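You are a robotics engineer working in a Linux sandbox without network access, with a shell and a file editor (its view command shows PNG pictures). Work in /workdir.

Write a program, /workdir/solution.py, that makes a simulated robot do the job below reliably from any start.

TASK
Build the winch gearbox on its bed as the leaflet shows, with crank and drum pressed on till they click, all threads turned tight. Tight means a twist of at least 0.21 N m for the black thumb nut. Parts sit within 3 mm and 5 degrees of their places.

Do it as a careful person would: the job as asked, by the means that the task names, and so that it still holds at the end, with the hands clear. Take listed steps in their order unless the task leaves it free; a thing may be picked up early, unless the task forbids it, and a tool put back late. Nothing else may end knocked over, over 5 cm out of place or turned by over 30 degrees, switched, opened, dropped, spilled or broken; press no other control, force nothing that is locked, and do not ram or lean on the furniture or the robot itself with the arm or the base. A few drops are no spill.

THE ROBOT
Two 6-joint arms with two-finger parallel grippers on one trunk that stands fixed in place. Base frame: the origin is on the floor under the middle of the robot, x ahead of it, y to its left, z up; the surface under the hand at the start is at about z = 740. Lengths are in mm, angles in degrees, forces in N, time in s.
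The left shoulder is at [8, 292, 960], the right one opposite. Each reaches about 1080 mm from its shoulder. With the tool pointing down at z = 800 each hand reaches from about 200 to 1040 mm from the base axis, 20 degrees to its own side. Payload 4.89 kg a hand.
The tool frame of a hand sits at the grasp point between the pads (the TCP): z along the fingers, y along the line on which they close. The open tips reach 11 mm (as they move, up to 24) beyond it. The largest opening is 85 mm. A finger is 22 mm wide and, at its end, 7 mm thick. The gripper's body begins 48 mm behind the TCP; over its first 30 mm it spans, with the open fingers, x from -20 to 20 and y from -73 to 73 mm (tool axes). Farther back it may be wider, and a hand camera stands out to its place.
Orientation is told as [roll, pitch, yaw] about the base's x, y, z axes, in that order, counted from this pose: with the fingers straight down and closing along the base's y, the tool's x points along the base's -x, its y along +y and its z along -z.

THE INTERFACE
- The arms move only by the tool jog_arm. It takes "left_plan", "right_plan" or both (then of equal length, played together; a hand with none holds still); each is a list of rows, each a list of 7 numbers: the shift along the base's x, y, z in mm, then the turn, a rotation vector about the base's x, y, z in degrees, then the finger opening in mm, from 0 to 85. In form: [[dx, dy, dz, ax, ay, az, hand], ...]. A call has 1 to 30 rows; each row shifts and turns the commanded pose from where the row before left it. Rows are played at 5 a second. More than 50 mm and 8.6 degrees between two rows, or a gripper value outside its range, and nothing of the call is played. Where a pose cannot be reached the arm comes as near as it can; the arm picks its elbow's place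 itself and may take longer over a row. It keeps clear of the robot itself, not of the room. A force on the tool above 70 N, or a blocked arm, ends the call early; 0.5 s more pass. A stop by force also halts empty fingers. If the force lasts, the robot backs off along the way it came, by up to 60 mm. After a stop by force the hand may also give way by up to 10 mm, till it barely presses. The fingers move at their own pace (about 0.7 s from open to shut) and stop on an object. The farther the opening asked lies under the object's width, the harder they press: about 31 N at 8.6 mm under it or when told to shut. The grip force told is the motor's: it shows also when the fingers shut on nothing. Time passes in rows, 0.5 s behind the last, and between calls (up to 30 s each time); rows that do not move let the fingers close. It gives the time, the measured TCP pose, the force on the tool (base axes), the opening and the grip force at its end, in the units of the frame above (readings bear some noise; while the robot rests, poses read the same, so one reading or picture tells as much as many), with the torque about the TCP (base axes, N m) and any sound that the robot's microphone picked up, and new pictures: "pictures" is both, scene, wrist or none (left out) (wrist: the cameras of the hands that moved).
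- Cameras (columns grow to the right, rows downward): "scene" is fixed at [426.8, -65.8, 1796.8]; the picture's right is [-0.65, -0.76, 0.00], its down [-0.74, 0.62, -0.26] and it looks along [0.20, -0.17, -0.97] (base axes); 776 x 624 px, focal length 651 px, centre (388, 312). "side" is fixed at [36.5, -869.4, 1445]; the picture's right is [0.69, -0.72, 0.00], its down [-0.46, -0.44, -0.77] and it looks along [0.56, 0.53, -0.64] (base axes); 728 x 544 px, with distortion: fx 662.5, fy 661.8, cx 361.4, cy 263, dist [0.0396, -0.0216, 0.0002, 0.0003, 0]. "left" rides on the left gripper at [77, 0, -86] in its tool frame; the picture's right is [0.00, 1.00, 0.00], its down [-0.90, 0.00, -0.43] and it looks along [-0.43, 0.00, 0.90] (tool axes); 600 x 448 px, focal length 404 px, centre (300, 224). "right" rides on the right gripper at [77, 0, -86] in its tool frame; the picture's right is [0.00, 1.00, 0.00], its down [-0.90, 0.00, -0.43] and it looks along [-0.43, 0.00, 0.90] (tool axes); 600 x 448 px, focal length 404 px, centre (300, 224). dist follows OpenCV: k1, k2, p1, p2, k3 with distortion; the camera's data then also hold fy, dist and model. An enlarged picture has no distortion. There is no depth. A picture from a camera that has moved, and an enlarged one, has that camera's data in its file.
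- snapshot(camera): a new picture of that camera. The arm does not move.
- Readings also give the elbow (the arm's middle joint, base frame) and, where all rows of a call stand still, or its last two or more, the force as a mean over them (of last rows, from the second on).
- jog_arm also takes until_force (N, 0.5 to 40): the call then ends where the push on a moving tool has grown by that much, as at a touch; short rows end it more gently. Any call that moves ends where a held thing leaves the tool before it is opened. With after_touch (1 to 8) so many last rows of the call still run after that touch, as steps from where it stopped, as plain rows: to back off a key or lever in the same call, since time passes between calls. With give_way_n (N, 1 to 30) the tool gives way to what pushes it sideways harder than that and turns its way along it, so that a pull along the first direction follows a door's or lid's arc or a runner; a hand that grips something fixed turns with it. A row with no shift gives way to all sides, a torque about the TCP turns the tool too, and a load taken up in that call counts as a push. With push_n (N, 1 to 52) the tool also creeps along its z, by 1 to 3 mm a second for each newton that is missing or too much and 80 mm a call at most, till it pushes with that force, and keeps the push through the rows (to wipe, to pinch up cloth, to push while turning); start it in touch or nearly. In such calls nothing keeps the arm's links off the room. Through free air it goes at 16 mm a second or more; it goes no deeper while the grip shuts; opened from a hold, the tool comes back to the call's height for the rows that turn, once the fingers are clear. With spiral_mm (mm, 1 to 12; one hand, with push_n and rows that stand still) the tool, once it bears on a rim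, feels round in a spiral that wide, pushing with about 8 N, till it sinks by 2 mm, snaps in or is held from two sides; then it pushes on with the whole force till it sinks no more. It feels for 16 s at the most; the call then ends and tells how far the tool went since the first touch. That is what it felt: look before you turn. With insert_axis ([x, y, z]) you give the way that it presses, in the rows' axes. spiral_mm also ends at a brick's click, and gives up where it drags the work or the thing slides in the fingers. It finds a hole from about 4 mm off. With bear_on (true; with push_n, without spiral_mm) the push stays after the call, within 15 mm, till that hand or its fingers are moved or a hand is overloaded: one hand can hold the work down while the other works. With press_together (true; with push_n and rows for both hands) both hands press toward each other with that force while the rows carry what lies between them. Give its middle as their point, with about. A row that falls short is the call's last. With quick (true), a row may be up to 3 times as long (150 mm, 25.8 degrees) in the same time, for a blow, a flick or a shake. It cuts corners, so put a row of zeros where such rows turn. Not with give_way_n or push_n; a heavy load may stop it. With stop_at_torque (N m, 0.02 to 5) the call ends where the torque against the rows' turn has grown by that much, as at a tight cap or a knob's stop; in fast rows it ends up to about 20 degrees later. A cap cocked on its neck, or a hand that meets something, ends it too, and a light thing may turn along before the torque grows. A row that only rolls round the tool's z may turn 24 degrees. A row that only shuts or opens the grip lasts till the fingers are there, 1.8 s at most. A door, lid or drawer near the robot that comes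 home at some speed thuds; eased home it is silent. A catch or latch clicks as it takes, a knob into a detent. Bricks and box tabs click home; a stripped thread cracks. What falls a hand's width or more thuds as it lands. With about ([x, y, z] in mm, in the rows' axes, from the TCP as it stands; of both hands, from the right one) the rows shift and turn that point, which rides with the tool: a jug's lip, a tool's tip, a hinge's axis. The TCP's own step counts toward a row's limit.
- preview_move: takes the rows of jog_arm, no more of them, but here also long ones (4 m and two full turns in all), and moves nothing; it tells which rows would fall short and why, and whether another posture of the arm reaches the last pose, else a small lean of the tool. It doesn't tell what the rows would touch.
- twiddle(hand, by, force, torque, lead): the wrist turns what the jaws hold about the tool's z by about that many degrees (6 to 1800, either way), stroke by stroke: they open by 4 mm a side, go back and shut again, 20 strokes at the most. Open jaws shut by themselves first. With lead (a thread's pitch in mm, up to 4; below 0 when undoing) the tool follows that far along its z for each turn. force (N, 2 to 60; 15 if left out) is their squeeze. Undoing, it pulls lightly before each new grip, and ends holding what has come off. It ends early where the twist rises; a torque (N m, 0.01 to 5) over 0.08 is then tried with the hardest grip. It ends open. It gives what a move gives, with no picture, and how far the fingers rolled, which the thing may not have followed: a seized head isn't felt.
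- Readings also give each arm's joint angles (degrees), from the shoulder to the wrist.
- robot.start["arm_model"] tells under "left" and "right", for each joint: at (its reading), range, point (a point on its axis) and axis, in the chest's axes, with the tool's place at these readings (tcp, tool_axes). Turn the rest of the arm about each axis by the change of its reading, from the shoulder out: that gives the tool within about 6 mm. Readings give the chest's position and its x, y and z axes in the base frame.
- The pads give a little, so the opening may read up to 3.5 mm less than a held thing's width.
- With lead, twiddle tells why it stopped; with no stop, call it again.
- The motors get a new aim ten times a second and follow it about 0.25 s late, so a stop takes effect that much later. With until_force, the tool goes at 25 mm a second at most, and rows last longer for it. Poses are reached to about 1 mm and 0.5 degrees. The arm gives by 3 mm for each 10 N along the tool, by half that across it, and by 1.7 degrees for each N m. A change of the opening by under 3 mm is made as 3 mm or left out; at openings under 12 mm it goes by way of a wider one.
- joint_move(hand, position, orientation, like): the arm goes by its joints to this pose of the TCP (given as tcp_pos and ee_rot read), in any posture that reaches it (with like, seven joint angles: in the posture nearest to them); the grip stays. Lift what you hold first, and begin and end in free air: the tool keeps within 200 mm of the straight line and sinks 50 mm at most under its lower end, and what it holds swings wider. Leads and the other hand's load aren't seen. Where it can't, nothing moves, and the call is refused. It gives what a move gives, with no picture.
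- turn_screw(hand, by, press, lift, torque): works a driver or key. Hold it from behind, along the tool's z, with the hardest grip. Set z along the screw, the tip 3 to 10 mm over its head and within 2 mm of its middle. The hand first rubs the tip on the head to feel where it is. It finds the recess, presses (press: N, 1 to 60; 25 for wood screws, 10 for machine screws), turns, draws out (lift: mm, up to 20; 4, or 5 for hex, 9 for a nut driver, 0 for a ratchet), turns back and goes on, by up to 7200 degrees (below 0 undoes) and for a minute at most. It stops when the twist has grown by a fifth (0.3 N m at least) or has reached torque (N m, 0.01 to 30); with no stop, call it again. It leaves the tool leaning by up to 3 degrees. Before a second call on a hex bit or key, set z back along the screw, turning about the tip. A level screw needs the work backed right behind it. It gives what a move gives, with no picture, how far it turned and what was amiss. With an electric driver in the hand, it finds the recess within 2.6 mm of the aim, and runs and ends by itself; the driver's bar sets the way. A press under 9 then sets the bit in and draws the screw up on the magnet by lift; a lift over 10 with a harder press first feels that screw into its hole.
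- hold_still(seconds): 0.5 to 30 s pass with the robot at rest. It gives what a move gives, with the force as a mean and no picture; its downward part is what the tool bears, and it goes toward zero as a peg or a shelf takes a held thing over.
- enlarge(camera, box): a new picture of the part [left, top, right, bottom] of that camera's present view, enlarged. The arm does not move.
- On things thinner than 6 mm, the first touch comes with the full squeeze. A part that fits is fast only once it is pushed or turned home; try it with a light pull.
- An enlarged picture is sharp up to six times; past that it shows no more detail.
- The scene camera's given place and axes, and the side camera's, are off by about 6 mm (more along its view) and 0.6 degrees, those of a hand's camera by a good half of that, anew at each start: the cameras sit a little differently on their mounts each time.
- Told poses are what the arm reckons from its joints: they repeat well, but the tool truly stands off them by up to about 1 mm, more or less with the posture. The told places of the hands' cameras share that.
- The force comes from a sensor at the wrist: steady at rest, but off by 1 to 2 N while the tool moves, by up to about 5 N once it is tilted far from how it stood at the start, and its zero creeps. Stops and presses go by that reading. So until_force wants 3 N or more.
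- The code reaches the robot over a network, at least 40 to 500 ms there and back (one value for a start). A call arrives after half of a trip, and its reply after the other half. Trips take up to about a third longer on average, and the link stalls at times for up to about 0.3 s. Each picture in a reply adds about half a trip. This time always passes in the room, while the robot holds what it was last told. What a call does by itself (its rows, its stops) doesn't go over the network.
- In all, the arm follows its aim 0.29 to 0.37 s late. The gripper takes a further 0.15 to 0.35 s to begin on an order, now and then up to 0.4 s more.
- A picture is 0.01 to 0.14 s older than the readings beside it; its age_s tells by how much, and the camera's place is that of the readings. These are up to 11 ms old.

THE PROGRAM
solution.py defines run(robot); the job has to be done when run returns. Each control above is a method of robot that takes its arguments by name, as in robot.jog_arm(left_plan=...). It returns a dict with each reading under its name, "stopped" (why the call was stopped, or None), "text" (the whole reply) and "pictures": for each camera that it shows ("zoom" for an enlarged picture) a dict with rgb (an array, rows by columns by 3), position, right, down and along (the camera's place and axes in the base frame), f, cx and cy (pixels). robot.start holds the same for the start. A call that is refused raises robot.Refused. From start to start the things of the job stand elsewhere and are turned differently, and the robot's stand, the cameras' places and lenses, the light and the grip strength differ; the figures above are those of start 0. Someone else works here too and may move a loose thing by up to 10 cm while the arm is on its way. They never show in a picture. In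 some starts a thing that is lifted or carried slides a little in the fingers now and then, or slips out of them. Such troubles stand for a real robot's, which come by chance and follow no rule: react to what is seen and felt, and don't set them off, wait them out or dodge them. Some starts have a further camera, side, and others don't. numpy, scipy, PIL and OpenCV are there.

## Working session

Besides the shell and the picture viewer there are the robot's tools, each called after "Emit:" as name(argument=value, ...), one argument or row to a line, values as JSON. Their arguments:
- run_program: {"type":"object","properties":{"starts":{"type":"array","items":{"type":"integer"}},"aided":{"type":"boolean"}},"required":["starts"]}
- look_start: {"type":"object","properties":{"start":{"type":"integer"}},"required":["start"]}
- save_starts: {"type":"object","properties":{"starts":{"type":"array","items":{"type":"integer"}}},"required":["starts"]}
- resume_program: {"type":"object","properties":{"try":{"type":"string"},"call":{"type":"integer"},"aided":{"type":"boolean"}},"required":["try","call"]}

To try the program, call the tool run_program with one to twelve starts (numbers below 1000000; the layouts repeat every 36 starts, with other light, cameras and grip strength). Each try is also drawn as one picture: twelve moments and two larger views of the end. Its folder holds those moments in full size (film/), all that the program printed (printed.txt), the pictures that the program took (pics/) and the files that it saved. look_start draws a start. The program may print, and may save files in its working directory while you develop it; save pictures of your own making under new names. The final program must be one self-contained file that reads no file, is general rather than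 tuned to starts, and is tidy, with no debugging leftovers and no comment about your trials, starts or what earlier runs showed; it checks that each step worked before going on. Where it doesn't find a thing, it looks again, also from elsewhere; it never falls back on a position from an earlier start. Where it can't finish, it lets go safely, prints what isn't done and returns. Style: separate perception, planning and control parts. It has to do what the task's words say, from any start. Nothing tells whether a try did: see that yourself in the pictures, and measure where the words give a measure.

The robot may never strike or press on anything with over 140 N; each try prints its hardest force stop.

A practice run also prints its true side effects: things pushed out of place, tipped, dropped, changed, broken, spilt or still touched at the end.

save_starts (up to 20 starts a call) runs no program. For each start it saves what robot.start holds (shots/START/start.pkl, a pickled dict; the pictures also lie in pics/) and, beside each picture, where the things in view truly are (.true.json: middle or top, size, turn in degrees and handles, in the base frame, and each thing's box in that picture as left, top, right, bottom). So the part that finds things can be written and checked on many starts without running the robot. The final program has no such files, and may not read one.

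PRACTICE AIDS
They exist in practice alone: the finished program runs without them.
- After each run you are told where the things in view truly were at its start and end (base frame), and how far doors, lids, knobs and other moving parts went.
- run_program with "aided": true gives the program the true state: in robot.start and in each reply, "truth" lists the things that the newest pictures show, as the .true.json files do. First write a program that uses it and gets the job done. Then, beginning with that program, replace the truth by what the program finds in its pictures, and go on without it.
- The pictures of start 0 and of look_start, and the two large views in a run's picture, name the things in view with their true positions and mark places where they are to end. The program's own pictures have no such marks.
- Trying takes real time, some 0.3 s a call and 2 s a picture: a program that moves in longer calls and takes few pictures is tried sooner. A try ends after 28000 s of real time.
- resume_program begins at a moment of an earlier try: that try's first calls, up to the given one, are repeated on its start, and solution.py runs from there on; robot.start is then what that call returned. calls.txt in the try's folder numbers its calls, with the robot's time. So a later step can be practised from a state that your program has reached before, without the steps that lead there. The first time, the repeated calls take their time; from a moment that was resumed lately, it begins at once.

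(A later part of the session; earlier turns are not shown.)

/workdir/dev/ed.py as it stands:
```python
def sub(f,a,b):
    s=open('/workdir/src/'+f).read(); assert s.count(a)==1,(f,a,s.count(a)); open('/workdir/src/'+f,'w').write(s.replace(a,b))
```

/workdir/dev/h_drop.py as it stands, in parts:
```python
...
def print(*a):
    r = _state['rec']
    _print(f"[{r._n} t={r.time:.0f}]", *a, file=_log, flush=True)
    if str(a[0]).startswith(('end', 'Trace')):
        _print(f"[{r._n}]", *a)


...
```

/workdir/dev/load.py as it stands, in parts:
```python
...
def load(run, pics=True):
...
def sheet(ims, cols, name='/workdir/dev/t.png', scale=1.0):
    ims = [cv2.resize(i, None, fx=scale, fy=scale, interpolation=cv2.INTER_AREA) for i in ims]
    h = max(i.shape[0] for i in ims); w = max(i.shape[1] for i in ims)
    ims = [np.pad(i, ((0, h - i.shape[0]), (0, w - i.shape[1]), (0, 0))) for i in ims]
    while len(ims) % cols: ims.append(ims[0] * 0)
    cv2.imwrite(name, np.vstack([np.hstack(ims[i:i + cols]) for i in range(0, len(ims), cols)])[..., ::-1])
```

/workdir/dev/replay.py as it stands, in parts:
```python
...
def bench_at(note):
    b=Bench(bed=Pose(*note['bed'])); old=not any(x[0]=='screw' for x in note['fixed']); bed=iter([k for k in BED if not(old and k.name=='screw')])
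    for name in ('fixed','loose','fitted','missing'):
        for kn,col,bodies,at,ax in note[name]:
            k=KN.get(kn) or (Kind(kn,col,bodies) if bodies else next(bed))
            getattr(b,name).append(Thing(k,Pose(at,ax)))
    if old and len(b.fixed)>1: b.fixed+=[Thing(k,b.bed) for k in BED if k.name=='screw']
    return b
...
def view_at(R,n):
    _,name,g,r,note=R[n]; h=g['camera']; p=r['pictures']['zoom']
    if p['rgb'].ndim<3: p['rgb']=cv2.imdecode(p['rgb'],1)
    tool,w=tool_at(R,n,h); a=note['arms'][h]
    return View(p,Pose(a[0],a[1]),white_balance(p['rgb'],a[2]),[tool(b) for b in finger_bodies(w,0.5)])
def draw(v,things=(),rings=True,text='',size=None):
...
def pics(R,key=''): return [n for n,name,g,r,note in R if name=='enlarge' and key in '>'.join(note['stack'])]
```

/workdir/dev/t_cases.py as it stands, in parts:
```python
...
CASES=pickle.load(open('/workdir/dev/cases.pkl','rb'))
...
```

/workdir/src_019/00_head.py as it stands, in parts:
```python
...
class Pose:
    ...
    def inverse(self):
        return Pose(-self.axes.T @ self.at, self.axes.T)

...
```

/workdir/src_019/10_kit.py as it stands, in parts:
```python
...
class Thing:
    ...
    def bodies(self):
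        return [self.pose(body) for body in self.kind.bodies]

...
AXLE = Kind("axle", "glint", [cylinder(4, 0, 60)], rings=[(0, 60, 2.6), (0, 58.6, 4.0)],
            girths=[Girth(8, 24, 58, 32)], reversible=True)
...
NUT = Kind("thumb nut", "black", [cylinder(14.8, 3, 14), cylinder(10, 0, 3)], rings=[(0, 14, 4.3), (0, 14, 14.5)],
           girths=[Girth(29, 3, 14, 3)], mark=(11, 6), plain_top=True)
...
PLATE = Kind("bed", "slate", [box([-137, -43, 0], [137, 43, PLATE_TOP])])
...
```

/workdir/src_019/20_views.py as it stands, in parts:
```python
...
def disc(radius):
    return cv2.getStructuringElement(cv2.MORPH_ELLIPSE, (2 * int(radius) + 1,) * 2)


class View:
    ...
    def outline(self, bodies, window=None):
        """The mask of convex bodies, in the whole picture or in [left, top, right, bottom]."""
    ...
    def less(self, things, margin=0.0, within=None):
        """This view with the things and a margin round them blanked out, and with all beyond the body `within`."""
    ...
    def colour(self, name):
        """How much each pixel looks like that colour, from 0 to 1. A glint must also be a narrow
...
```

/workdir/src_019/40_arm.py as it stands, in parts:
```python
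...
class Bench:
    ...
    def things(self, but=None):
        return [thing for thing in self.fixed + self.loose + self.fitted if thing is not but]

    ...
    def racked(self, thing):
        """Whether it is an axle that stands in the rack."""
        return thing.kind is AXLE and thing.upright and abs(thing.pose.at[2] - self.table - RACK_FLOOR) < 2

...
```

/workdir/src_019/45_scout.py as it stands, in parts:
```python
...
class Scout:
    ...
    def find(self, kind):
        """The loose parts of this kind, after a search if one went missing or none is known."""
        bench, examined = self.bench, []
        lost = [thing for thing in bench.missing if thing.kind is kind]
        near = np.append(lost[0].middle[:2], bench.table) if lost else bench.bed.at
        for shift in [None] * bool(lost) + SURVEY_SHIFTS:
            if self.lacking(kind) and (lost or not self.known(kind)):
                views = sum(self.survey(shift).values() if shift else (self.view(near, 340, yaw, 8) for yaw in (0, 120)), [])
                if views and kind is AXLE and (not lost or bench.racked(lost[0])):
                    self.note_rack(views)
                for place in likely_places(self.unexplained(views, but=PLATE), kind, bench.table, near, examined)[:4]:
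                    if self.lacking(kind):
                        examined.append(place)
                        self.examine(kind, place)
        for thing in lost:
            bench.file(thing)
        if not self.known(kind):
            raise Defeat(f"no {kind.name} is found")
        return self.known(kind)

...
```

View /workdir/dev/t.png

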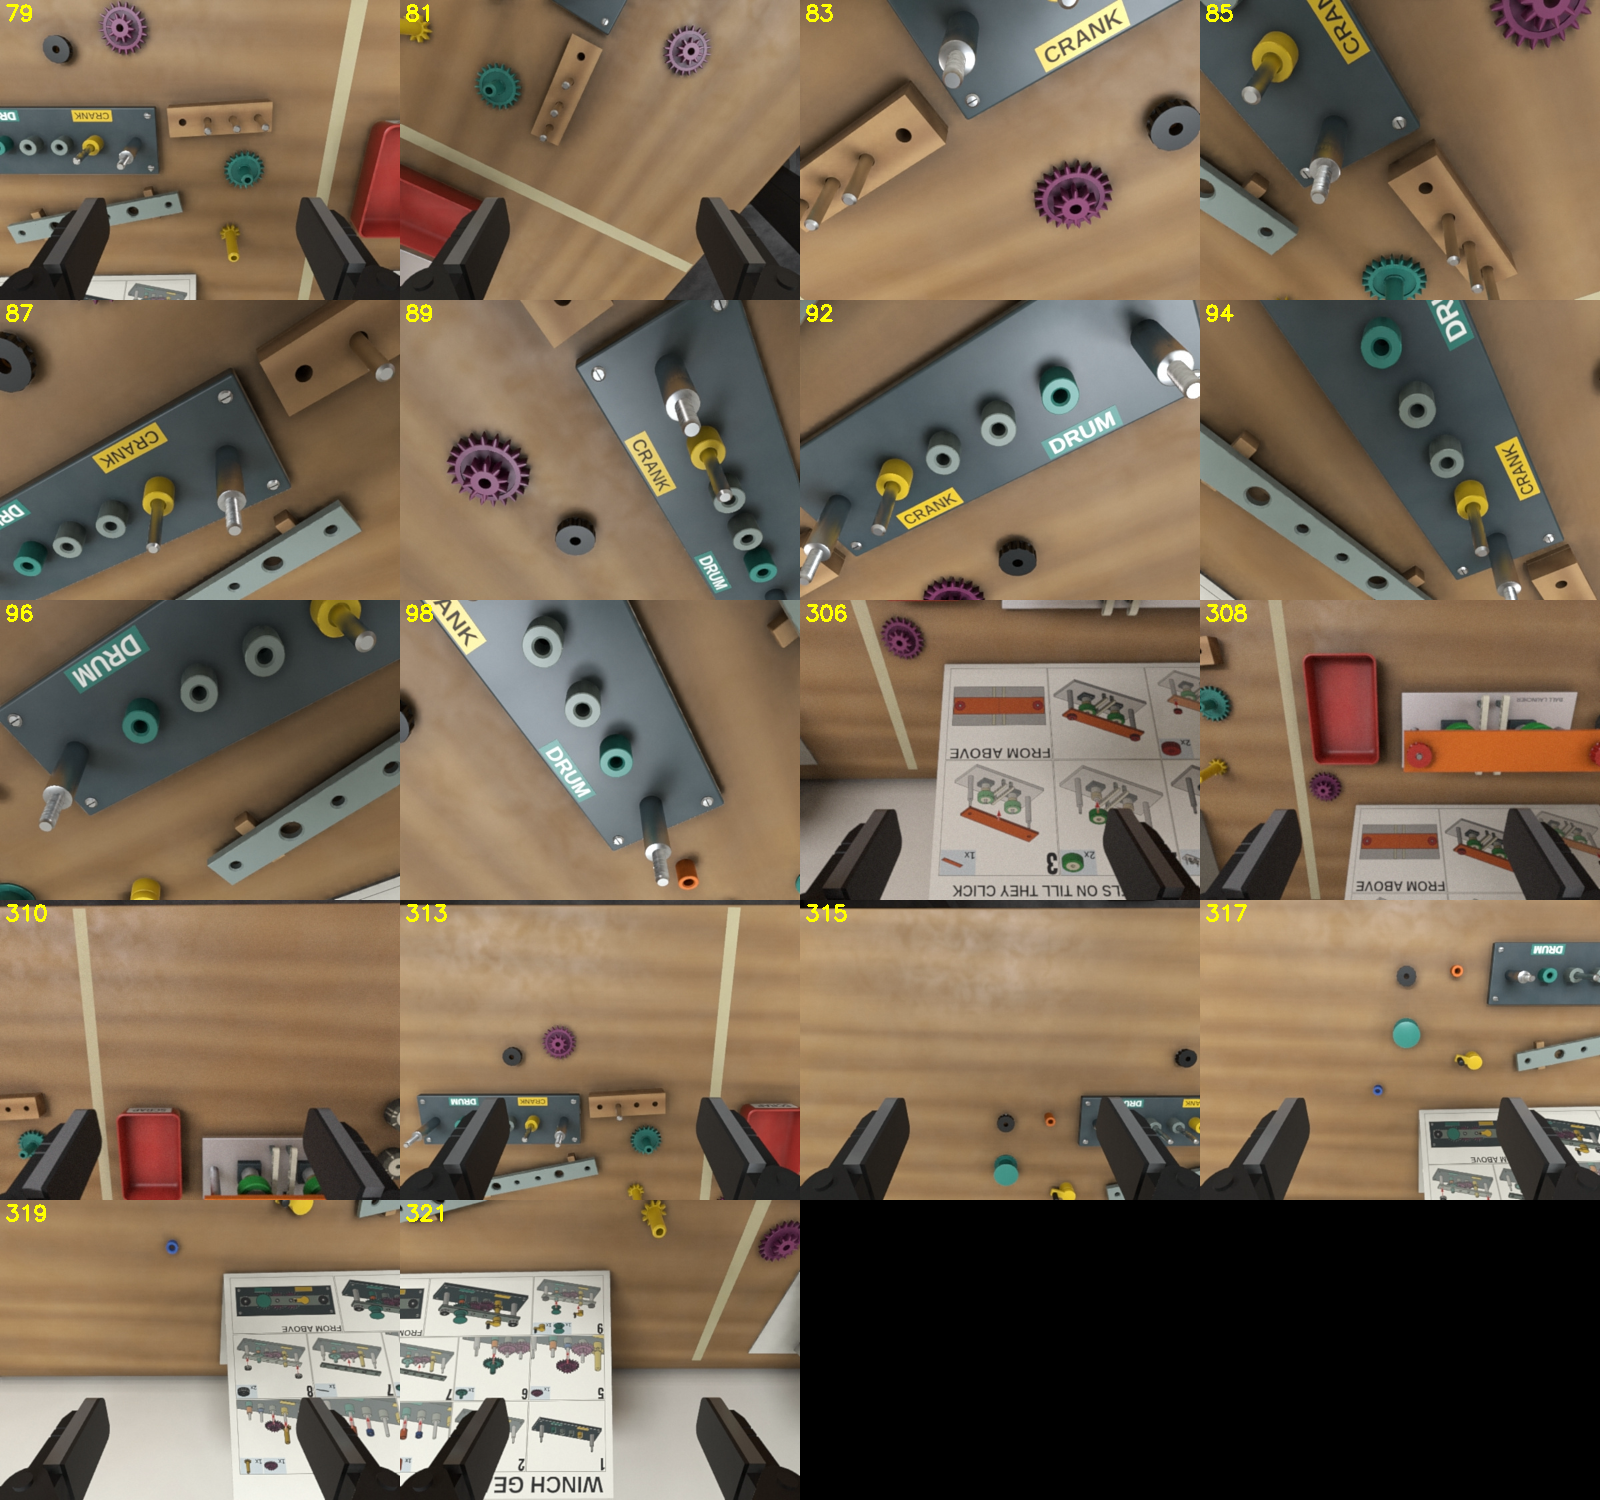

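```bash
cd /workdir/dev; cat ed.py mkcases.py t_cases.py t_show.py t_show2.py t_cplan.py t_rec.py
```

```text
def sub(f,a,b):
    s=open('/workdir/src/'+f).read(); assert s.count(a)==1,(f,a,s.count(a)); open('/workdir/src/'+f,'w').write(s.replace(a,b))
from t_exam import *
import os
out=pickle.load(open('cases.pkl','rb')) if os.path.exists('cases.pkl') else {}
for d in sorted(sum([glob.glob('/workdir/runs/'+a+'*') for a in sys.argv[1:]],[])):
    run=d.split('/')[-1]; R=run_of(run); seen=[]; empt=0
    for g in groups(R):
        if len(g)<2: continue
        b,kind,vs,place,tr=case(run,g)
        key=(kind.name,)+(tuple(np.round(tr['centre'])) if tr else tuple(np.round(place/40)))
        if seen.count(key)>=(2 if tr else 1) or (not tr and empt>=6): continue
        seen.append(key); empt+=not tr
        out[f'{run}:{g[0]}']=dict(note=R[g[0]][4],kind=kind.name,place=place,truth=tr,views=[(R[n][2]['camera'],dict(R[n][3]['pictures']['zoom'],rgb=cv2.imencode('.jpg',R[n][3]['pictures']['zoom']['rgb'],[1,97,cv2.IMWRITE_JPEG_SAMPLING_FACTOR, cv2.IMWRITE_JPEG_SAMPLING_FACTOR_444])[1]),(lambda t:(t[0].at,t[0].axes,t[1]))(tool_at(R,n,R[n][2]['camera'])),R[n][4]['arms']) for n in g])
pickle.dump(out,open('cases.pkl','wb')); print(len(out),Counter((v['kind'],bool(v['truth'])) for v in out.values()))
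from replay import *
CASES=pickle.load(open('/workdir/dev/cases.pkl','rb'))
def get(key):
    c=CASES[key]; vs=[]
    for h,p,(at,ax,w),arms in c['views']:
        p=dict(p,rgb=cv2.imdecode(p['rgb'],1)); a=arms[h]; tool=Pose(at,ax)
        vs.append(View(p,Pose(a[0],a[1]),white_balance(p['rgb'],a[2]),[tool(b) for b in finger_bodies(w,0.5)]))
    return bench_at(c['note']),KN[c['kind']],vs,c['place'],c['truth']
def judge(key):
    b,kind,vs,place,tr=get(key); t0=time.process_time(); t=find_pose(vs,kind,place,b.things(),b.relief().levels); dt=time.process_time()-t0
    if not tr: return (None if t is None else f'{key} FALSE {kind.name} {b.bed.inverse()(t.middle).round()} {t.tilt:.0f}'),dt
    head=f"{key} {kind.name} {b.bed.inverse()(tr['centre']).round()} tilt {tr['tilt']}"
    if t is None: return head+' MISSED',dt
    pts=np.vstack(kind.bodies); mid=t.pose((pts.min(0)+pts.max(0))/2); e=mid-tr['centre']; tt=min(tr['tilt'],180-tr['tilt']) if kind.reversible else tr['tilt']
    return (None if np.linalg.norm(e)<3.5 and abs(t.tilt-tt)<8 else head+f' OFF {e.round()} {t.tilt:.0f}'),dt
if __name__=='__main__':
    from multiprocessing import Pool
    keys=[k for k,v in CASES.items() if len(sys.argv)<2 or any(a in v['kind'] or a in k for a in sys.argv[1:])]
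    cv2.setNumThreads(1)
    res=Pool(2).map(judge,keys,1)
    for m,_ in res:
        if m: print(m)
    print(len(keys),'cases,',sum(bool(CASES[k]['truth']) for k in keys),'with truth,',sum(bool(m) for m,_ in res),'bad; cpu',np.round([np.mean([d for _,d in res]),max(d for _,d in res)],1))
from t_cases import *
ims=[]
for key in sys.argv[1:]:
    b,kind,vs,place,tr=get(key)
    for v in vs: ims.append(draw(v,[],text=key[4:],size=380))
    ims+= [ims[-1]*0]*(4-len(vs))
sheet(ims,4)
from t_cases import *
ims=[]
for key in sys.argv[1:]:
    b,kind,vs,place,tr=get(key); t=find_pose(vs,kind,place,b.things(),b.relief().levels)
    print(key,tr and (tr['centre'],tr['tilt']),t and (t.middle,round(t.tilt)))
    for v in vs: ims.append(draw(v,[(t,(255,0,0))] if t else [],rings=False,text=key[4:],size=380))
    ims+= [ims[-1]*0]*(4-len(vs))
    for v in vs:
        v2=v.less_misleading(b.things(),t or Thing(kind,Pose(np.append(place[:2],745))))
        ims.append(cv2.resize(np.uint8(np.dstack([v.colour(kind.colour)*255,v.colour(kind.colour)*v2.clear*255,(1-v2.clear)*120])),(380,284)))
    ims+= [ims[-1]*0]*(4-len(vs))
sheet(ims,4)
from t_cases import *
def one(key):
    b,kind,vs,place,tr=get(key); t=find_pose(vs,kind,place,b.things(),b.relief().levels)
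    if not t or b.relief().drop(t)>15: return None
    seat=STEPS[len(STEPS)-CASES[key]['note']['to_do']]
    spots=grid(b.bed.at[0]+np.arange(-300,400,12),b.bed.at[1]+np.arange(-500,400,12),[b.table])
    t0=time.process_time(); T=plan_transfer(b.relief(),t,seat.pose(b.bed,seat.rest),spots,0,[]); dt=time.process_time()-t0
    head=f'{key} {kind.name} {b.bed.inverse()(t.middle).round()} {t.tilt:.0f} {dt:.1f}s'
    if not T: return head+' NO WAY'
    if '-v' in sys.argv or dt>8: return head+f' {T.hand} seats={T.seats} open={T.opening} cost={T.grip.cost:.0f} pick={T.stances()[0].round()} tilt={Thing(kind,T.goal).tilt:.0f}'
if __name__=='__main__':
    from multiprocessing import Pool
    args=[a for a in sys.argv[1:] if a!='-v']
    keys=[k for k,v in CASES.items() if not args or any(a in v['kind'] or a in k for a in args)]
    cv2.setNumThreads(1)
    for m in Pool(2).map(one,keys,1):
        if m: print(m)
from replay import *
import re
from itertools import groupby
def short(m): return m.replace('there is no way to take it','noway').replace('it is no longer where it was seen','gone').replace('the fingers did not close on it','empty').replace('the fingers met something on the way down','met').replace('it does not go on to its seat','stuck').replace('it is not on its seat','notseat')
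for d in sorted(sum([glob.glob('/workdir/runs/'+a+'*') for a in sys.argv[1:]],[])):
    run=d.split('/')[-1]; R=load(run,False); print('==',run)
    L=[(int(m[1]),m[2]) for m in (re.match(r'\[(\d+) t=\d+\] (.*)',l) for l in open(d+'/log.txt')) if m]
    for i,(n,msg) in enumerate(L):
        if 'injected' in msg or 'left the tool' in msg or 'slipped' in msg:
            note=R[n-1][4] if R[n-1][4]['held'] else R[n][4]
            if not note['held']: print(' ',n,msg[:90]); continue
            h,kn,at,ax=note['held']; kind=KN[kn]; bed=Pose(*note['bed']); p=bed.inverse()@(tool_at(R,n,h)[0]@Pose(at,ax))
            rest=[]
            for n2,m2 in L[i+1:]:
                rest.append(short(m2.split(': ',1)[-1])[:32] if not m2.startswith('done') else 'DONE')
                if m2.startswith('done'): break
            ex=[k for k in pics(R,'examine') if n<k<=n2][:4]; tr=None; est=''
            if ex:
                b=bench_at(R[ex[-1]][4]); b2=bench_at(R[min(ex[-1]+1,len(R)-1)][4]); new=[t for t in b2.loose+b2.missing if t.kind is kind and not any(np.allclose(t.pose.at,u.pose.at) for u in b.loose+b.missing+b.fitted)]
                est=[(bed.inverse()(t.middle).round().astype(int).tolist(),round(t.tilt)) for t in new]
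            b=bench_at(R[n][4])
            for k in pics(R):
                if k>n and not tr:
                    T=[t for t in truth_at(R,k,kind) if all(np.linalg.norm(u.middle-t['centre'])>12 for u in b.loose+b.fitted if u.kind is kind) and t['foot_top_z'][1]-t['foot_top_z'][0]!=12]
                    if T: tr=(bed.inverse()(T[0]['centre']).round().astype(int).tolist(),T[0]['tilt'])
            print(f" {n} {kn[:12]:12} from{p.at.round().astype(int).tolist()} true{tr} est{est} ->",' '.join(f'{k}x{len(list(g))}' for k,g in groupby(rest)).replace('x1 ',' ')[:150])
```

```bash
cd /workdir/dev; python3 - <<'E'
from ed import sub
sub('45_scout.py','if views and kind is AXLE and (not lost or bench.racked(lost[0])):','if views and kind is AXLE and (shift or bench.racked(lost[0])):')
E
time python3 mkcases.py 018 019 2>&1 | tail -3; python3 t_rec.py 019 | grep -vE -- "-> +(notseat )?(DONE)?(x1)? ?$" | cut -c1-220
```

```text
337 Counter({('axle', True): 59, ('axle', False): 57, ('double gear', True): 40, ('thumb nut', True): 29, ('crank', True): 24, ('thumb nut', False): 20, ('drum gear', True): 18, ('bridge', True): 18, ('long spacer', True): 16, ('short spacer', True): 16, ('crank pinion', True): 11, ('drum', True): 9, ('double gear', False): 7, ('long spacer', False): 4, ('crank pinion', False): 3, ('short spacer', False): 3, ('drum gear', False): 2, ('bridge', False): 1})
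== 019_start36
 289 thumb nut    from[108, 0, 99] true([106, 2, 87], 26) est[] -> notseat met thumb nut 2, drum, crank end, 3 to do, cpu 101, t 1864x1
== 019_start39
 684 crank        from[207, 217, 50] true([226, 213, 10], 90) est[([214, 219, 12], 90)] -> nowayx2 crank end, 1 to do, cpu 307, t 2262x1
== 019_start41
== 019_start47
 425 thumb nut    from[115, 1, 96] true([144, 14, 10], 27) est[] -> notseat thumb nut 2, drum, crank end, 3 to do, cpu 89, t 1632x1
== 019_start48
 233 bridge       from[8, 18, 95] true([12, 62, 4], 180) est[([13, 63, 4], 0)] -> notseat nowayx10 bridge, thumb nut 1, thumb nut 2 end, 5 to do, cpu 181, t 995x1
== 019_start50
 320 double gear  from[19, -1, 86] true([19, 0, 56], 5) est -> it sits 7 mm too high DONEx1
 387 bridge       from[0, 0, 98] true([-11, 119, 15], 177) est[([-12, 118, 16], 0)] -> notseat gonex10 bridge, thumb nut 1, thumb nut 2 end, 5 to do, cpu 157, t 1403x1
== 019_start54
 410 thumb nut    from[77, -189, 18] true([105, -139, 15], 90) est[([105, -138, 15], 90)] -> stopped in row 5 (right hand): t DONEx1
== 019_start56
 293 bridge       from[-2, 21, 95] trueNone est[([-9, 65, 4], 0)] -> notseat nowayx10 bridge, thumb nut 1, thumb nut 2 end, 5 to do, cpu 191, t 1218x1
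== 019_start59
 106 axle         from[-70, -54, 31] true([-96, -56, 4], 90) est[([-96, -55, 4], 90)] -> metx3 nowayx8 axle 2, axle 3, axle 4, short sp end, 14 to do, cpu 384, t 966x1
== 019_start63
== 019_start68
 279 axle         from[-196, -93, 18] true([-220, -94, 30], 0) est[([-221, -95, 30], 0)] -> metx6 DONEx1
== 019_start70
 107 axle         from[-16, -87, 19] true([-175, -124, 35], 0) est[([-110, -130, 4], 90)] -> gone stopped in row 5 (right hand): t DONEx1
real	0m17.621s
user	0m16.254s
sys	0m1.170s
```

```bash
cd /workdir/dev; python3 - <<'E'
from t_cases import *
for k,v in CASES.items():
    if k.startswith('019') and (v['kind'] in('bridge','thumb nut') or k.startswith(('019_start39:6','019_start39:7','019_start59:1','019_start68:2'))):
        b=bench_at(v['note']); print(k,v['kind'],b.bed.inverse()(v['place']).round(),v['truth'] and (b.bed.inverse()(v['truth']['centre']).round(),v['truth']['tilt']))
E
```

```text
019_start36:232 bridge [-12.  67.  60.] (array([ 8., 68.,  4.]), 0)
019_start36:303 thumb nut [-105.  -35.   12.] None
019_start36:331 thumb nut [-61. -14.  12.] None
019_start36:340 thumb nut [-620.  143.   12.] None
019_start36:352 thumb nut [-632.   31.   12.] None
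019_start36:361 thumb nut [-681.   41.   12.] None
019_start36:390 thumb nut [ 51. -46.  12.] None
019_start39:360 bridge [-18.  45.  60.] (array([ 7., 39., 16.]), 0)
019_start39:413 thumb nut [-151.  -47.   12.] (array([-148.,  -47.,   15.]), 90)
019_start39:434 thumb nut [-166. -108.   12.] (array([-164., -109.,   15.]), 90)
019_start39:456 thumb nut [-215. -110.   12.] (array([-217., -110.,    7.]), 0)
019_start39:498 thumb nut [ 96. -90.  12.] (array([ 94., -92.,   7.]), 0)
019_start39:606 crank [226. 207.  12.] (array([232., 213.,  10.]), 90)
019_start39:661 crank [223. 207.  12.] (array([229., 213.,  10.]), 90)
019_start39:673 crank [224. 207.  12.] (array([229., 213.,  10.]), 90)
019_start39:691 crank [220. 207.  12.] (array([226., 213.,  10.]), 90)
019_start39:703 crank [220. 208.  12.] (array([226., 213.,  10.]), 90)
019_start41:281 bridge [-15.  79.  60.] (array([-1., 86.,  4.]), 180)
019_start41:313 thumb nut [  46. -127.   12.] (array([  44., -127.,    7.]), 0)
019_start41:355 thumb nut [202.  42.  12.] (array([201.,  42.,   7.]), 0)
019_start47:388 thumb nut [-107.  -98.   12.] (array([-108., -100.,    7.]), 0)
019_start47:439 thumb nut [-104.  -35.   12.] None
019_start47:467 thumb nut [-52. -15.  12.] None
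019_start48:247 bridge [-5. 58. 60.] (array([12., 62.,  4.]), 180)
019_start48:259 bridge [15. 58. 60.] (array([12., 62.,  4.]), 180)
019_start50:401 bridge [-50. 118.  60.] (array([-11., 119.,  15.]), 177)
019_start50:416 bridge [ -8. 124.  60.] (array([-11., 119.,  15.]), 177)
019_start54:417 thumb nut [ 103. -138.   12.] (array([ 105., -139.,   15.]), 90)
019_start54:435 thumb nut [  98. -124.   12.] (array([  99., -125.,   15.]), 90)
019_start54:456 thumb nut [  72. -195.   12.] (array([  71., -196.,    7.]), 0)
019_start56:307 bridge [-15.  61.  60.] None
019_start59:113 axle [-98. -58.  12.] (array([-96., -56.,   4.]), 90)
019_start59:130 axle [-99. -57.  12.] (array([-96., -56.,   4.]), 90)
019_start63:301 thumb nut [-244.   42.   12.] (array([-245.,   44.,    7.]), 0)
019_start63:343 thumb nut [248. 151.  12.] (array([247., 153.,   7.]), 0)
019_start68:286 axle [-221.  -95.   60.] (array([-220.,  -94.,   30.]), 0)
019_start68:757 bridge [ 154. -100.   60.] (array([ 144., -101.,    4.]), 0)
019_start68:790 thumb nut [ -44. -105.   12.] (array([ -43., -105.,    7.]), 0)
019_start68:832 thumb nut [244.   5.  12.] (array([246.,   5.,   7.]), 0)
019_start70:395 thumb nut [71. 74. 12.] (array([70., 77.,  7.]), 0)
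019_start70:439 thumb nut [269. 116.  12.] (array([269., 118.,   7.]), 0)
```

```bash
cd /workdir/dev; python3 t_show.py 019_start48:247 019_start56:307 019_start50:401 019_start39:691 019_start59:113
```

```text
(no output)
```

View /workdir/dev/t.png

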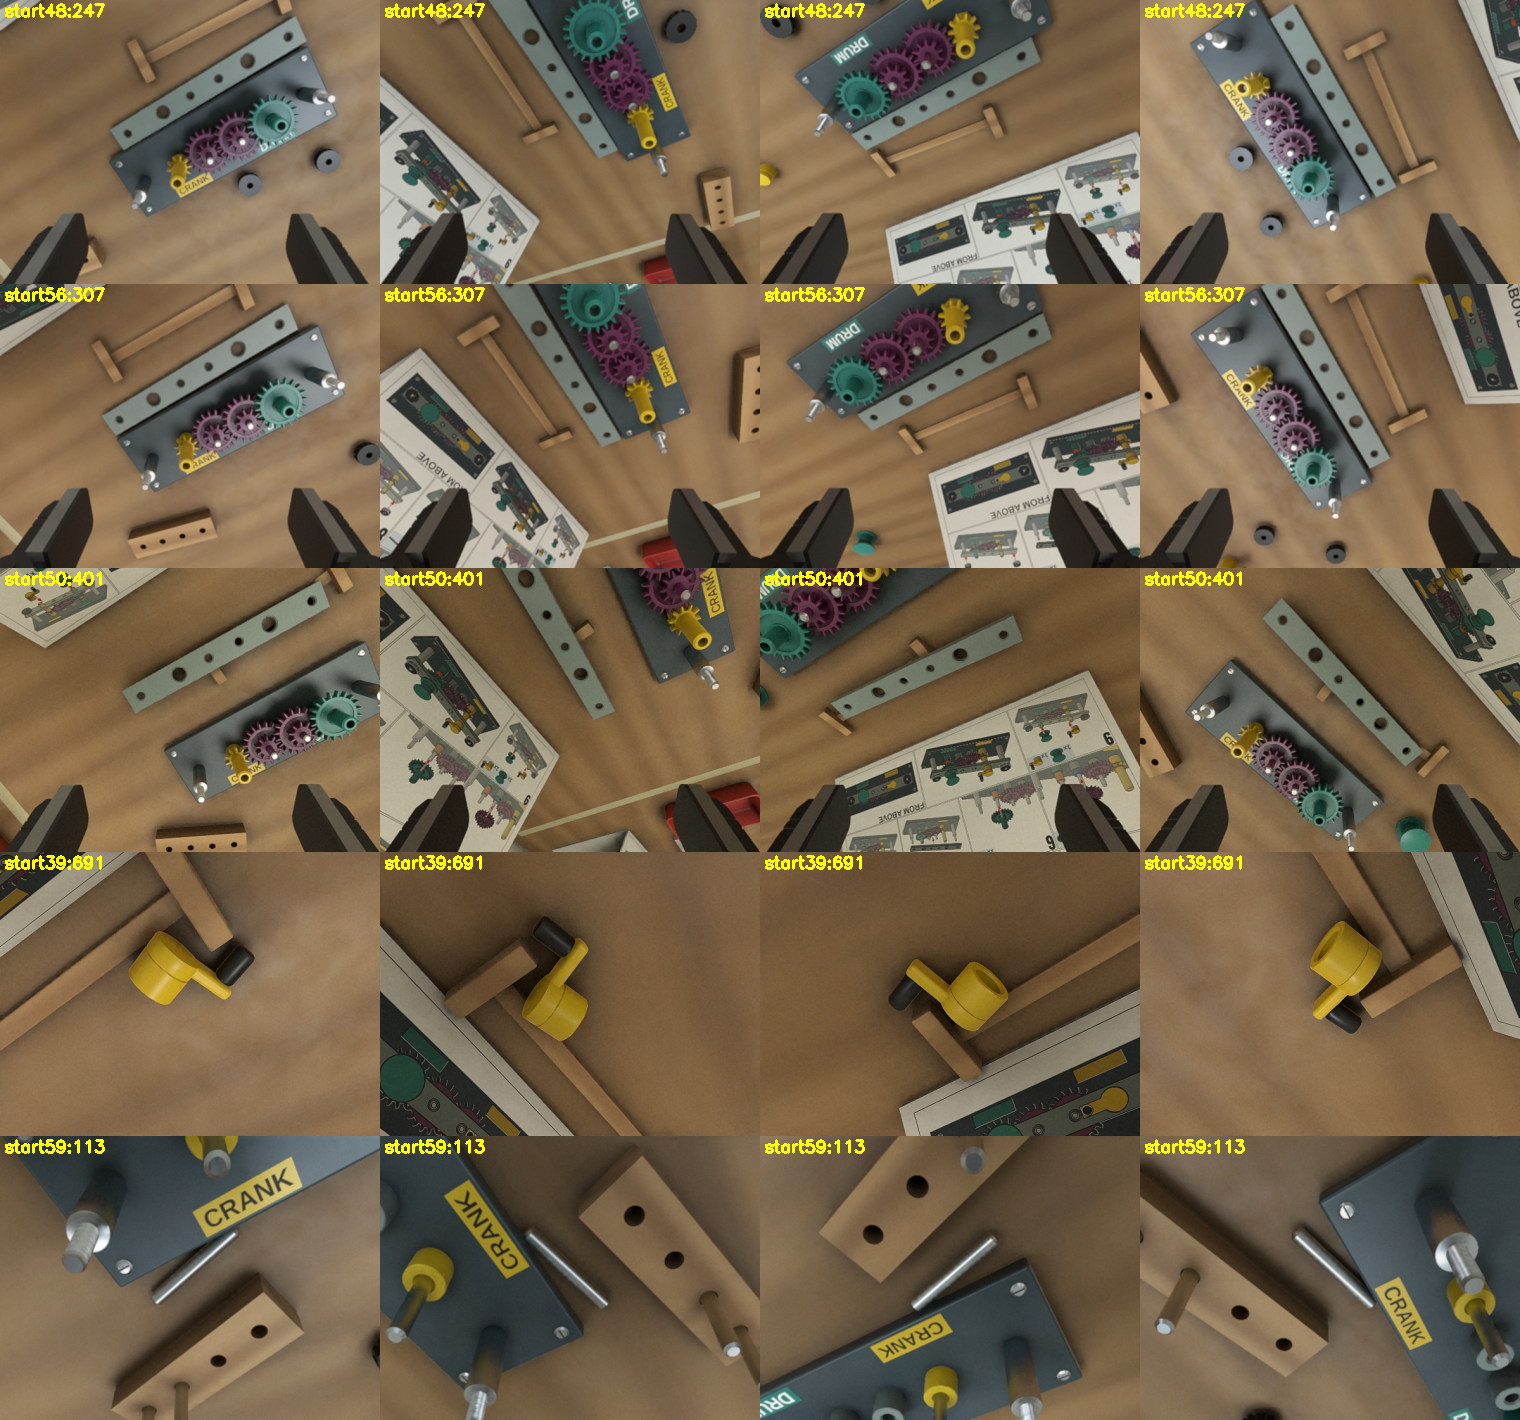

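```bash
cd /workdir/dev; python3 - <<'E'
from t_cases import *
ims=[]
for run,a,b in (('019_start36',289,303),('019_start47',425,439)):
    r=load(run,True)
    for n,name,g,rep,note in r[a:b]:
        if name=='enlarge': ims.append(cv2.putText(cv2.resize(rep['pictures']['zoom']['rgb'],(400,300)),str(n),(5,20),0,0.7,(255,255,0),2))
    ims+=[ims[-1]*0]*(-len(ims)%4)
sheet(ims,4)
E
```

```text
(no output)
```

View /workdir/dev/t.png

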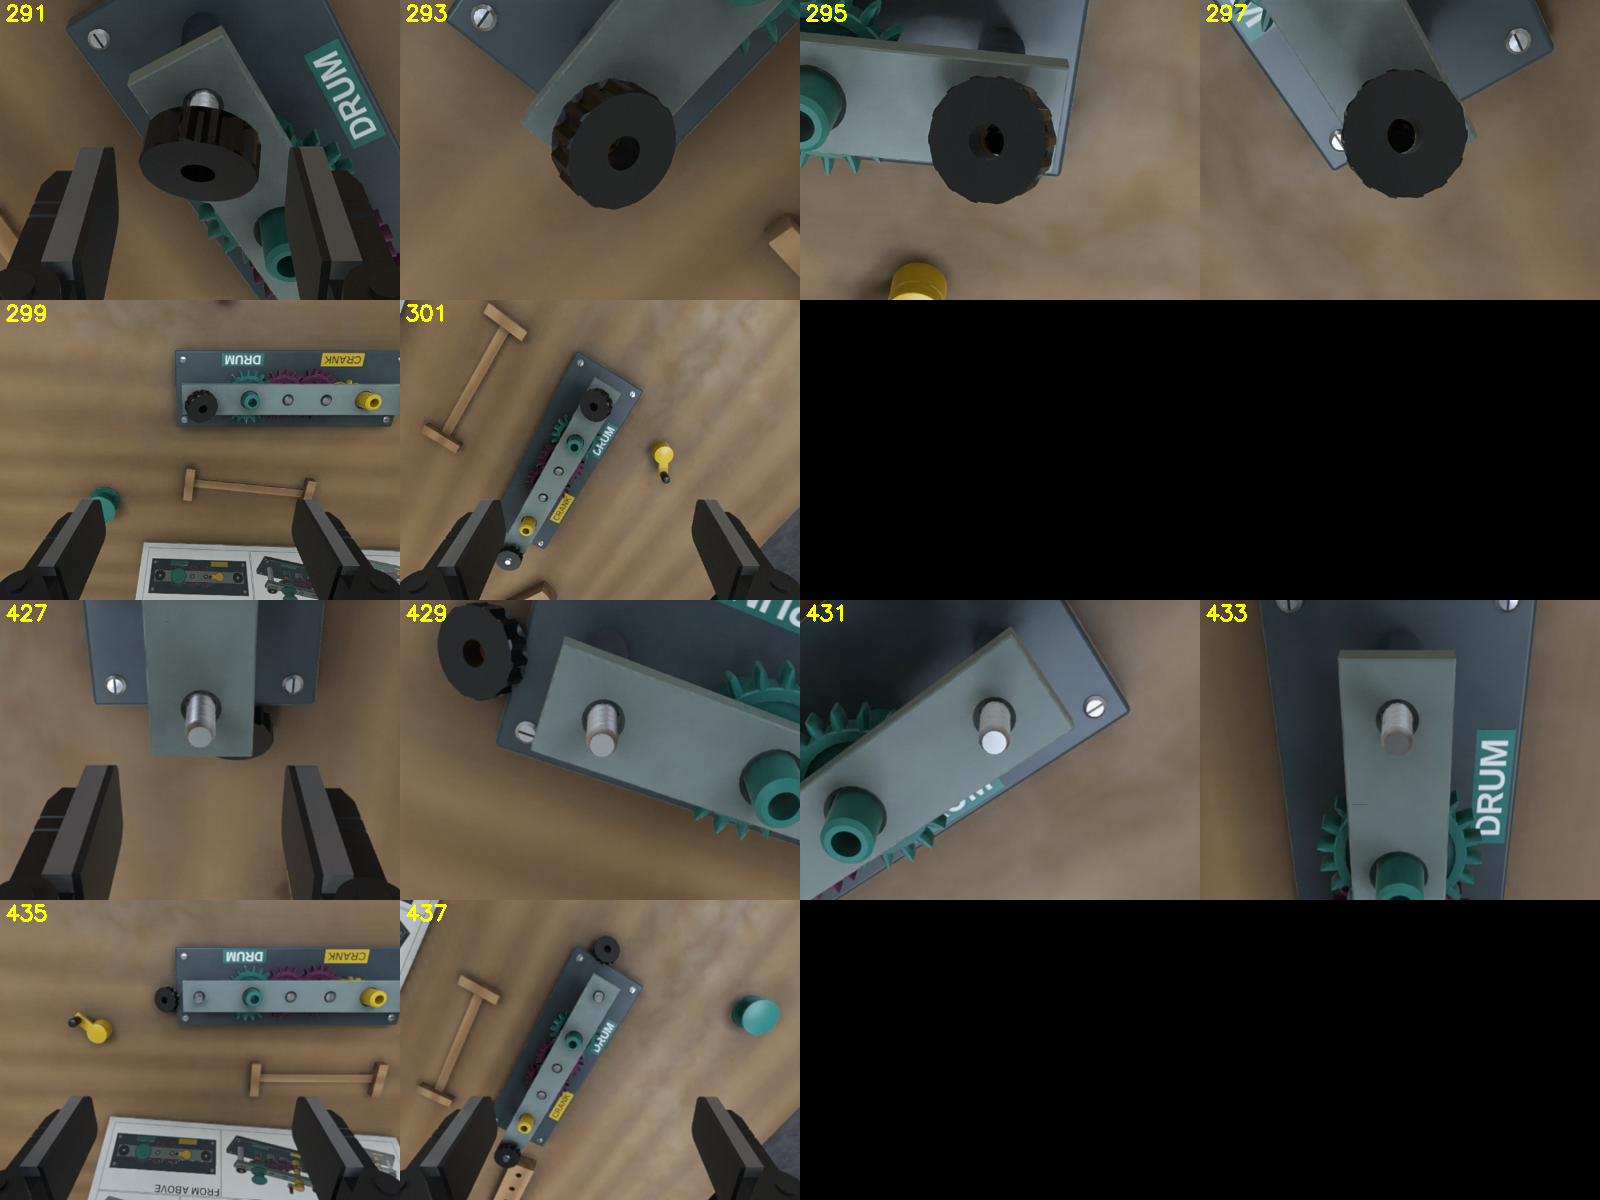

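```bash
cd /workdir/dev; cat replay.py t_exam.py | head -120
```

```text
from layouts import *
KN={k.name:k for k in list(KIT)+[RACK,REST,LEAFLET]}
def bench_at(note):
    b=Bench(bed=Pose(*note['bed'])); old=not any(x[0]=='screw' for x in note['fixed']); bed=iter([k for k in BED if not(old and k.name=='screw')])
    for name in ('fixed','loose','fitted','missing'):
        for kn,col,bodies,at,ax in note[name]:
            k=KN.get(kn) or (Kind(kn,col,bodies) if bodies else next(bed))
            getattr(b,name).append(Thing(k,Pose(at,ax)))
    if old and len(b.fixed)>1: b.fixed+=[Thing(k,b.bed) for k in BED if k.name=='screw']
    return b
def reading_before(R,n):
    while R[n][1]=='enlarge': n-=1
    return R[n][3]
def tool_at(R,n,h):
    r=reading_before(R,n); return tool_pose(np.append(r[h+'_tcp_pos'],r[h+'_ee_rot'])), r[h+'_width']
def view_at(R,n):
    _,name,g,r,note=R[n]; h=g['camera']; p=r['pictures']['zoom']
    if p['rgb'].ndim<3: p['rgb']=cv2.imdecode(p['rgb'],1)
    tool,w=tool_at(R,n,h); a=note['arms'][h]
    return View(p,Pose(a[0],a[1]),white_balance(p['rgb'],a[2]),[tool(b) for b in finger_bodies(w,0.5)])
def draw(v,things=(),rings=True,text='',size=None):
    im=v.picture['rgb'].copy()
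    for t,col in things:
        if t.kind.rings and rings:
            for p in v.project(Rings(t.kind.rings,t.pose).placed(np.zeros((1,4)),0)[0]): cv2.circle(im,(int(p[0]*16),int(p[1]*16)),14,col,-1,cv2.LINE_AA,4)
        else:
            for cnt in cv2.findContours(v.outline(t.bodies()),cv2.RETR_LIST,cv2.CHAIN_APPROX_NONE)[0]: cv2.polylines(im,[cnt],True,col,1)
    if size: im=cv2.resize(im,None,fx=size/im.shape[1],fy=size/im.shape[1],interpolation=cv2.INTER_AREA)
    cv2.putText(im,text,(4,16),0,0.55,(255,255,0),2)
    return im
def truth_at(R,n,kind=None):
    return [t for t in R[n][3].get('truth') or [] if kind is None or K.get(t['name']) is kind]
def pics(R,key=''): return [n for n,name,g,r,note in R if name=='enlarge' and key in '>'.join(note['stack'])]
from replay import *
_R={}
def run_of(run):
    if run not in _R: _R.clear(); _R[run]=load(run,False)
    return _R[run]
def groups(R):
    ex=pics(R,'examine'); out=[]
    for n in ex:
        if out and len(out[-1])<4 and n-out[-1][-1]<6: out[-1].append(n)
        else: out.append([n])
    return out
def aimed(vs):
    A=0;B=0
    for v in vs:
        r=v.on_plane(np.array(v.shape[::-1])/2,740)-v.camera.at; P=np.eye(3)-np.outer(r,r)/(r@r); A=A+P; B=B+P@v.camera.at
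    p=np.linalg.solve(A+1e-6*np.eye(3),B); z=800 if p[2]>778 else 752
    return np.mean([v.on_plane(np.array(v.shape[::-1])/2,z) for v in vs],0)
def case(run,g):
    R=run_of(run); b=bench_at(R[g[0]][4]); kind=STEPS[len(STEPS)-R[g[0]][4]['to_do']].kind; vs=[view_at(R,n) for n in g]
    place=aimed(vs)
    T=[t for n in g for t in truth_at(R,n,kind) if t['foot_top_z'][1]-t['foot_top_z'][0]!=12 and all(np.linalg.norm(u.middle-t['centre'])>12 for u in b.loose+b.fitted if u.kind is kind)]
    tr=min(T,key=lambda t:np.linalg.norm(t['centre']-place)) if T else None
    return b,kind,vs,place,(tr if tr and np.linalg.norm(tr['centre']-place)<60 else None)
if __name__=='__main__':
    ims=[]
    for a in sys.argv[1:]:
        run,n=a.split(':'); R=run_of(run); g=[g for g in groups(R) if g[0]>int(n)][0]
        b,kind,vs,place,tr=case(run,g); t=find_pose(vs,kind,place,b.things(),b.relief().levels)
        print(a,g,tr and (tr['centre'],tr['tilt']),t and (t.middle,round(t.tilt)))
        for v in vs[:3]:
            ims.append(draw(v,[(t,(255,0,0))] if t else [],rings=False,text=a[4:],size=300))
        for v in vs[:2]:
            v2=v.less_misleading(b.things(),Thing(kind,Pose(place-UP*kind.height/2)))
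            ims.append(cv2.resize(np.uint8(np.dstack([v.colour(kind.colour)*255,v.colour(kind.colour)*v2.clear*255,(1-v2.clear)*120])),(300,224)))
    sheet(ims,5)
```

```bash
cd /workdir/dev; cat > t_x.py <<'E'
from replay import *
import warnings
rows=[]
for d in sorted(glob.glob('/workdir/runs/020_*')+glob.glob('/workdir/runs/019_*')):
    run=d.split('/')[-1]; R=load(run,False); out={}
    ns=[n for n in pics(R) if R[n][4]['to_do']<=3 and R[n][4]['to_do']>0]+[n for n in pics(R,'survey') if n<60][-9:]
    for n in ns:
        b=bench_at(R[n][4]); v=view_at(R,n); rgb=cv2.GaussianBlur(v.rgb,(0,0),0.7); h=R[n][2]['camera']
        nuts=[t for t in b.loose+b.fitted if t.kind is NUT and t.upright] if n>60 else []
        other=[t for t in b.things() if t.kind is not PLATE]
        pm=cv2.erode(v.outline(Thing(PLATE,b.bed).bodies()),disc(4))*v.less(other,4).clear>0.5
        blue=(rgb[...,2]-rgb[...,0])/(rgb[...,2]+rgb[...,0]+0.04)
        if pm.sum()>500: out.setdefault('plate'+h[0]+('S' if n<60 else ''),[]).append(np.percentile(blue[pm],[10,50]))
        for t in nuts:
            m=cv2.erode(v.outline(t.bodies()),disc(3))*v.clear*(v.colour('black')>0.5)>0.5
            if m.sum()>150: out.setdefault('nut',[]).append(np.percentile(blue[m],[50,90]))
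    print(run,' | '.join(f"{k} n{len(a)} min{np.min(a,0).round(2)} max{np.max(a,0).round(2)}" if k=='nut' else f"{k} min{np.min(a,0).round(2)}" for k,a in sorted(out.items())))
E
python3 t_x.py
```

```text
019_start36 nut n22 min[-0.24 -0.08] max[-0.02  0.03] | platel min[0.01 0.03] | plater min[-0.27 -0.06]
019_start39 nut n21 min[-0.09 -0.07] max[-0.01  0.02] | plater min[-0.16 -0.03]
019_start41 nut n10 min[-0.1  -0.09] max[-0.04 -0.03] | plater min[-0.26 -0.12]
019_start47 nut n19 min[-0.24 -0.08] max[-0.02  0.01] | platel min[0.03 0.06] | plater min[-0.1  -0.06]
019_start48 
019_start50 
019_start54 nut n17 min[-0.09 -0.07] max[-0.03 -0.  ] | plater min[-0.22 -0.08]
019_start56 
019_start59 
019_start63 nut n14 min[-0.07 -0.06] max[-0.03 -0.02] | plater min[-0.08 -0.04]
019_start68 nut n8 min[-0.07 -0.06] max[-0.03  0.  ] | plater min[-0.26 -0.09]
019_start70 nut n19 min[-0.12 -0.08] max[-0.03 -0.02] | plater min[-0.27 -0.04]
020_start1072 nut n8 min[-0.07 -0.06] max[-0.03 -0.02] | plater min[-0.02 -0.01]
020_start1073 nut n8 min[-0.11 -0.1 ] max[-0.05 -0.04] | plater min[-0.29 -0.13]
020_start1074 nut n8 min[-0.08 -0.07] max[-0.04 -0.02] | plater min[-0.08 -0.06]
020_start1075 nut n11 min[-0.09 -0.07] max[-0.02 -0.01] | plater min[-0.2  -0.03]
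020_start1076 nut n8 min[-0.08 -0.07] max[-0.04 -0.03] | plater min[-0.04 -0.03]
020_start1077 nut n8 min[-0.1  -0.08] max[-0.05 -0.03] | plater min[-0.3 -0.1]
020_start1078 nut n8 min[-0.09 -0.08] max[-0.04 -0.03] | plater min[-0.22 -0.03]
020_start1079 nut n8 min[-0.07 -0.06] max[-0.05 -0.04] | plater min[-0.22 -0.04]
020_start1080 nut n8 min[-0.08 -0.06] max[-0.02 -0.01] | plater min[-0.19 -0.02]
020_start1081 nut n8 min[-0.08 -0.06] max[-0.03 -0.02] | plater min[-0.11 -0.03]
020_start1082 nut n8 min[-0.09 -0.07] max[-0.05 -0.03] | plater min[-0.29 -0.14]
020_start1083 nut n8 min[-0.07 -0.06] max[-0.04 -0.02] | plater min[-0.07 -0.05]
```

```bash
cd /workdir/dev; cat > t_x.py <<'E'
from replay import *
ims=[]
for run,ns in (('019_start47',[429,435,437,439]),('019_start36',[293,299,301,303]),('019_start41',[313,315,317,319]),('019_start70',[395,397,399,401])):
    R=load(run,False); P=pics(R); vs=[view_at(R,min(P,key=lambda p:abs(p-n))) for n in ns]
    for v in vs: ims.append(draw(v,size=380,text=run))
    for v in vs:
        rgb=cv2.GaussianBlur(v.rgb,(0,0),1.0); blue=(rgb[...,2]-rgb[...,0])/(rgb[...,2]+rgb[...,0]+0.04); k=v.colour('black')
        im=np.dstack([k*(blue<0),k*(blue<0.03)*(blue>-0.12),k*(blue>=0)])
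        ims.append(cv2.resize(np.uint8(255*im),(380,284),interpolation=cv2.INTER_AREA))
sheet(ims,4,scale=0.85)
E
python3 t_x.py
```

```text
(no output)
```

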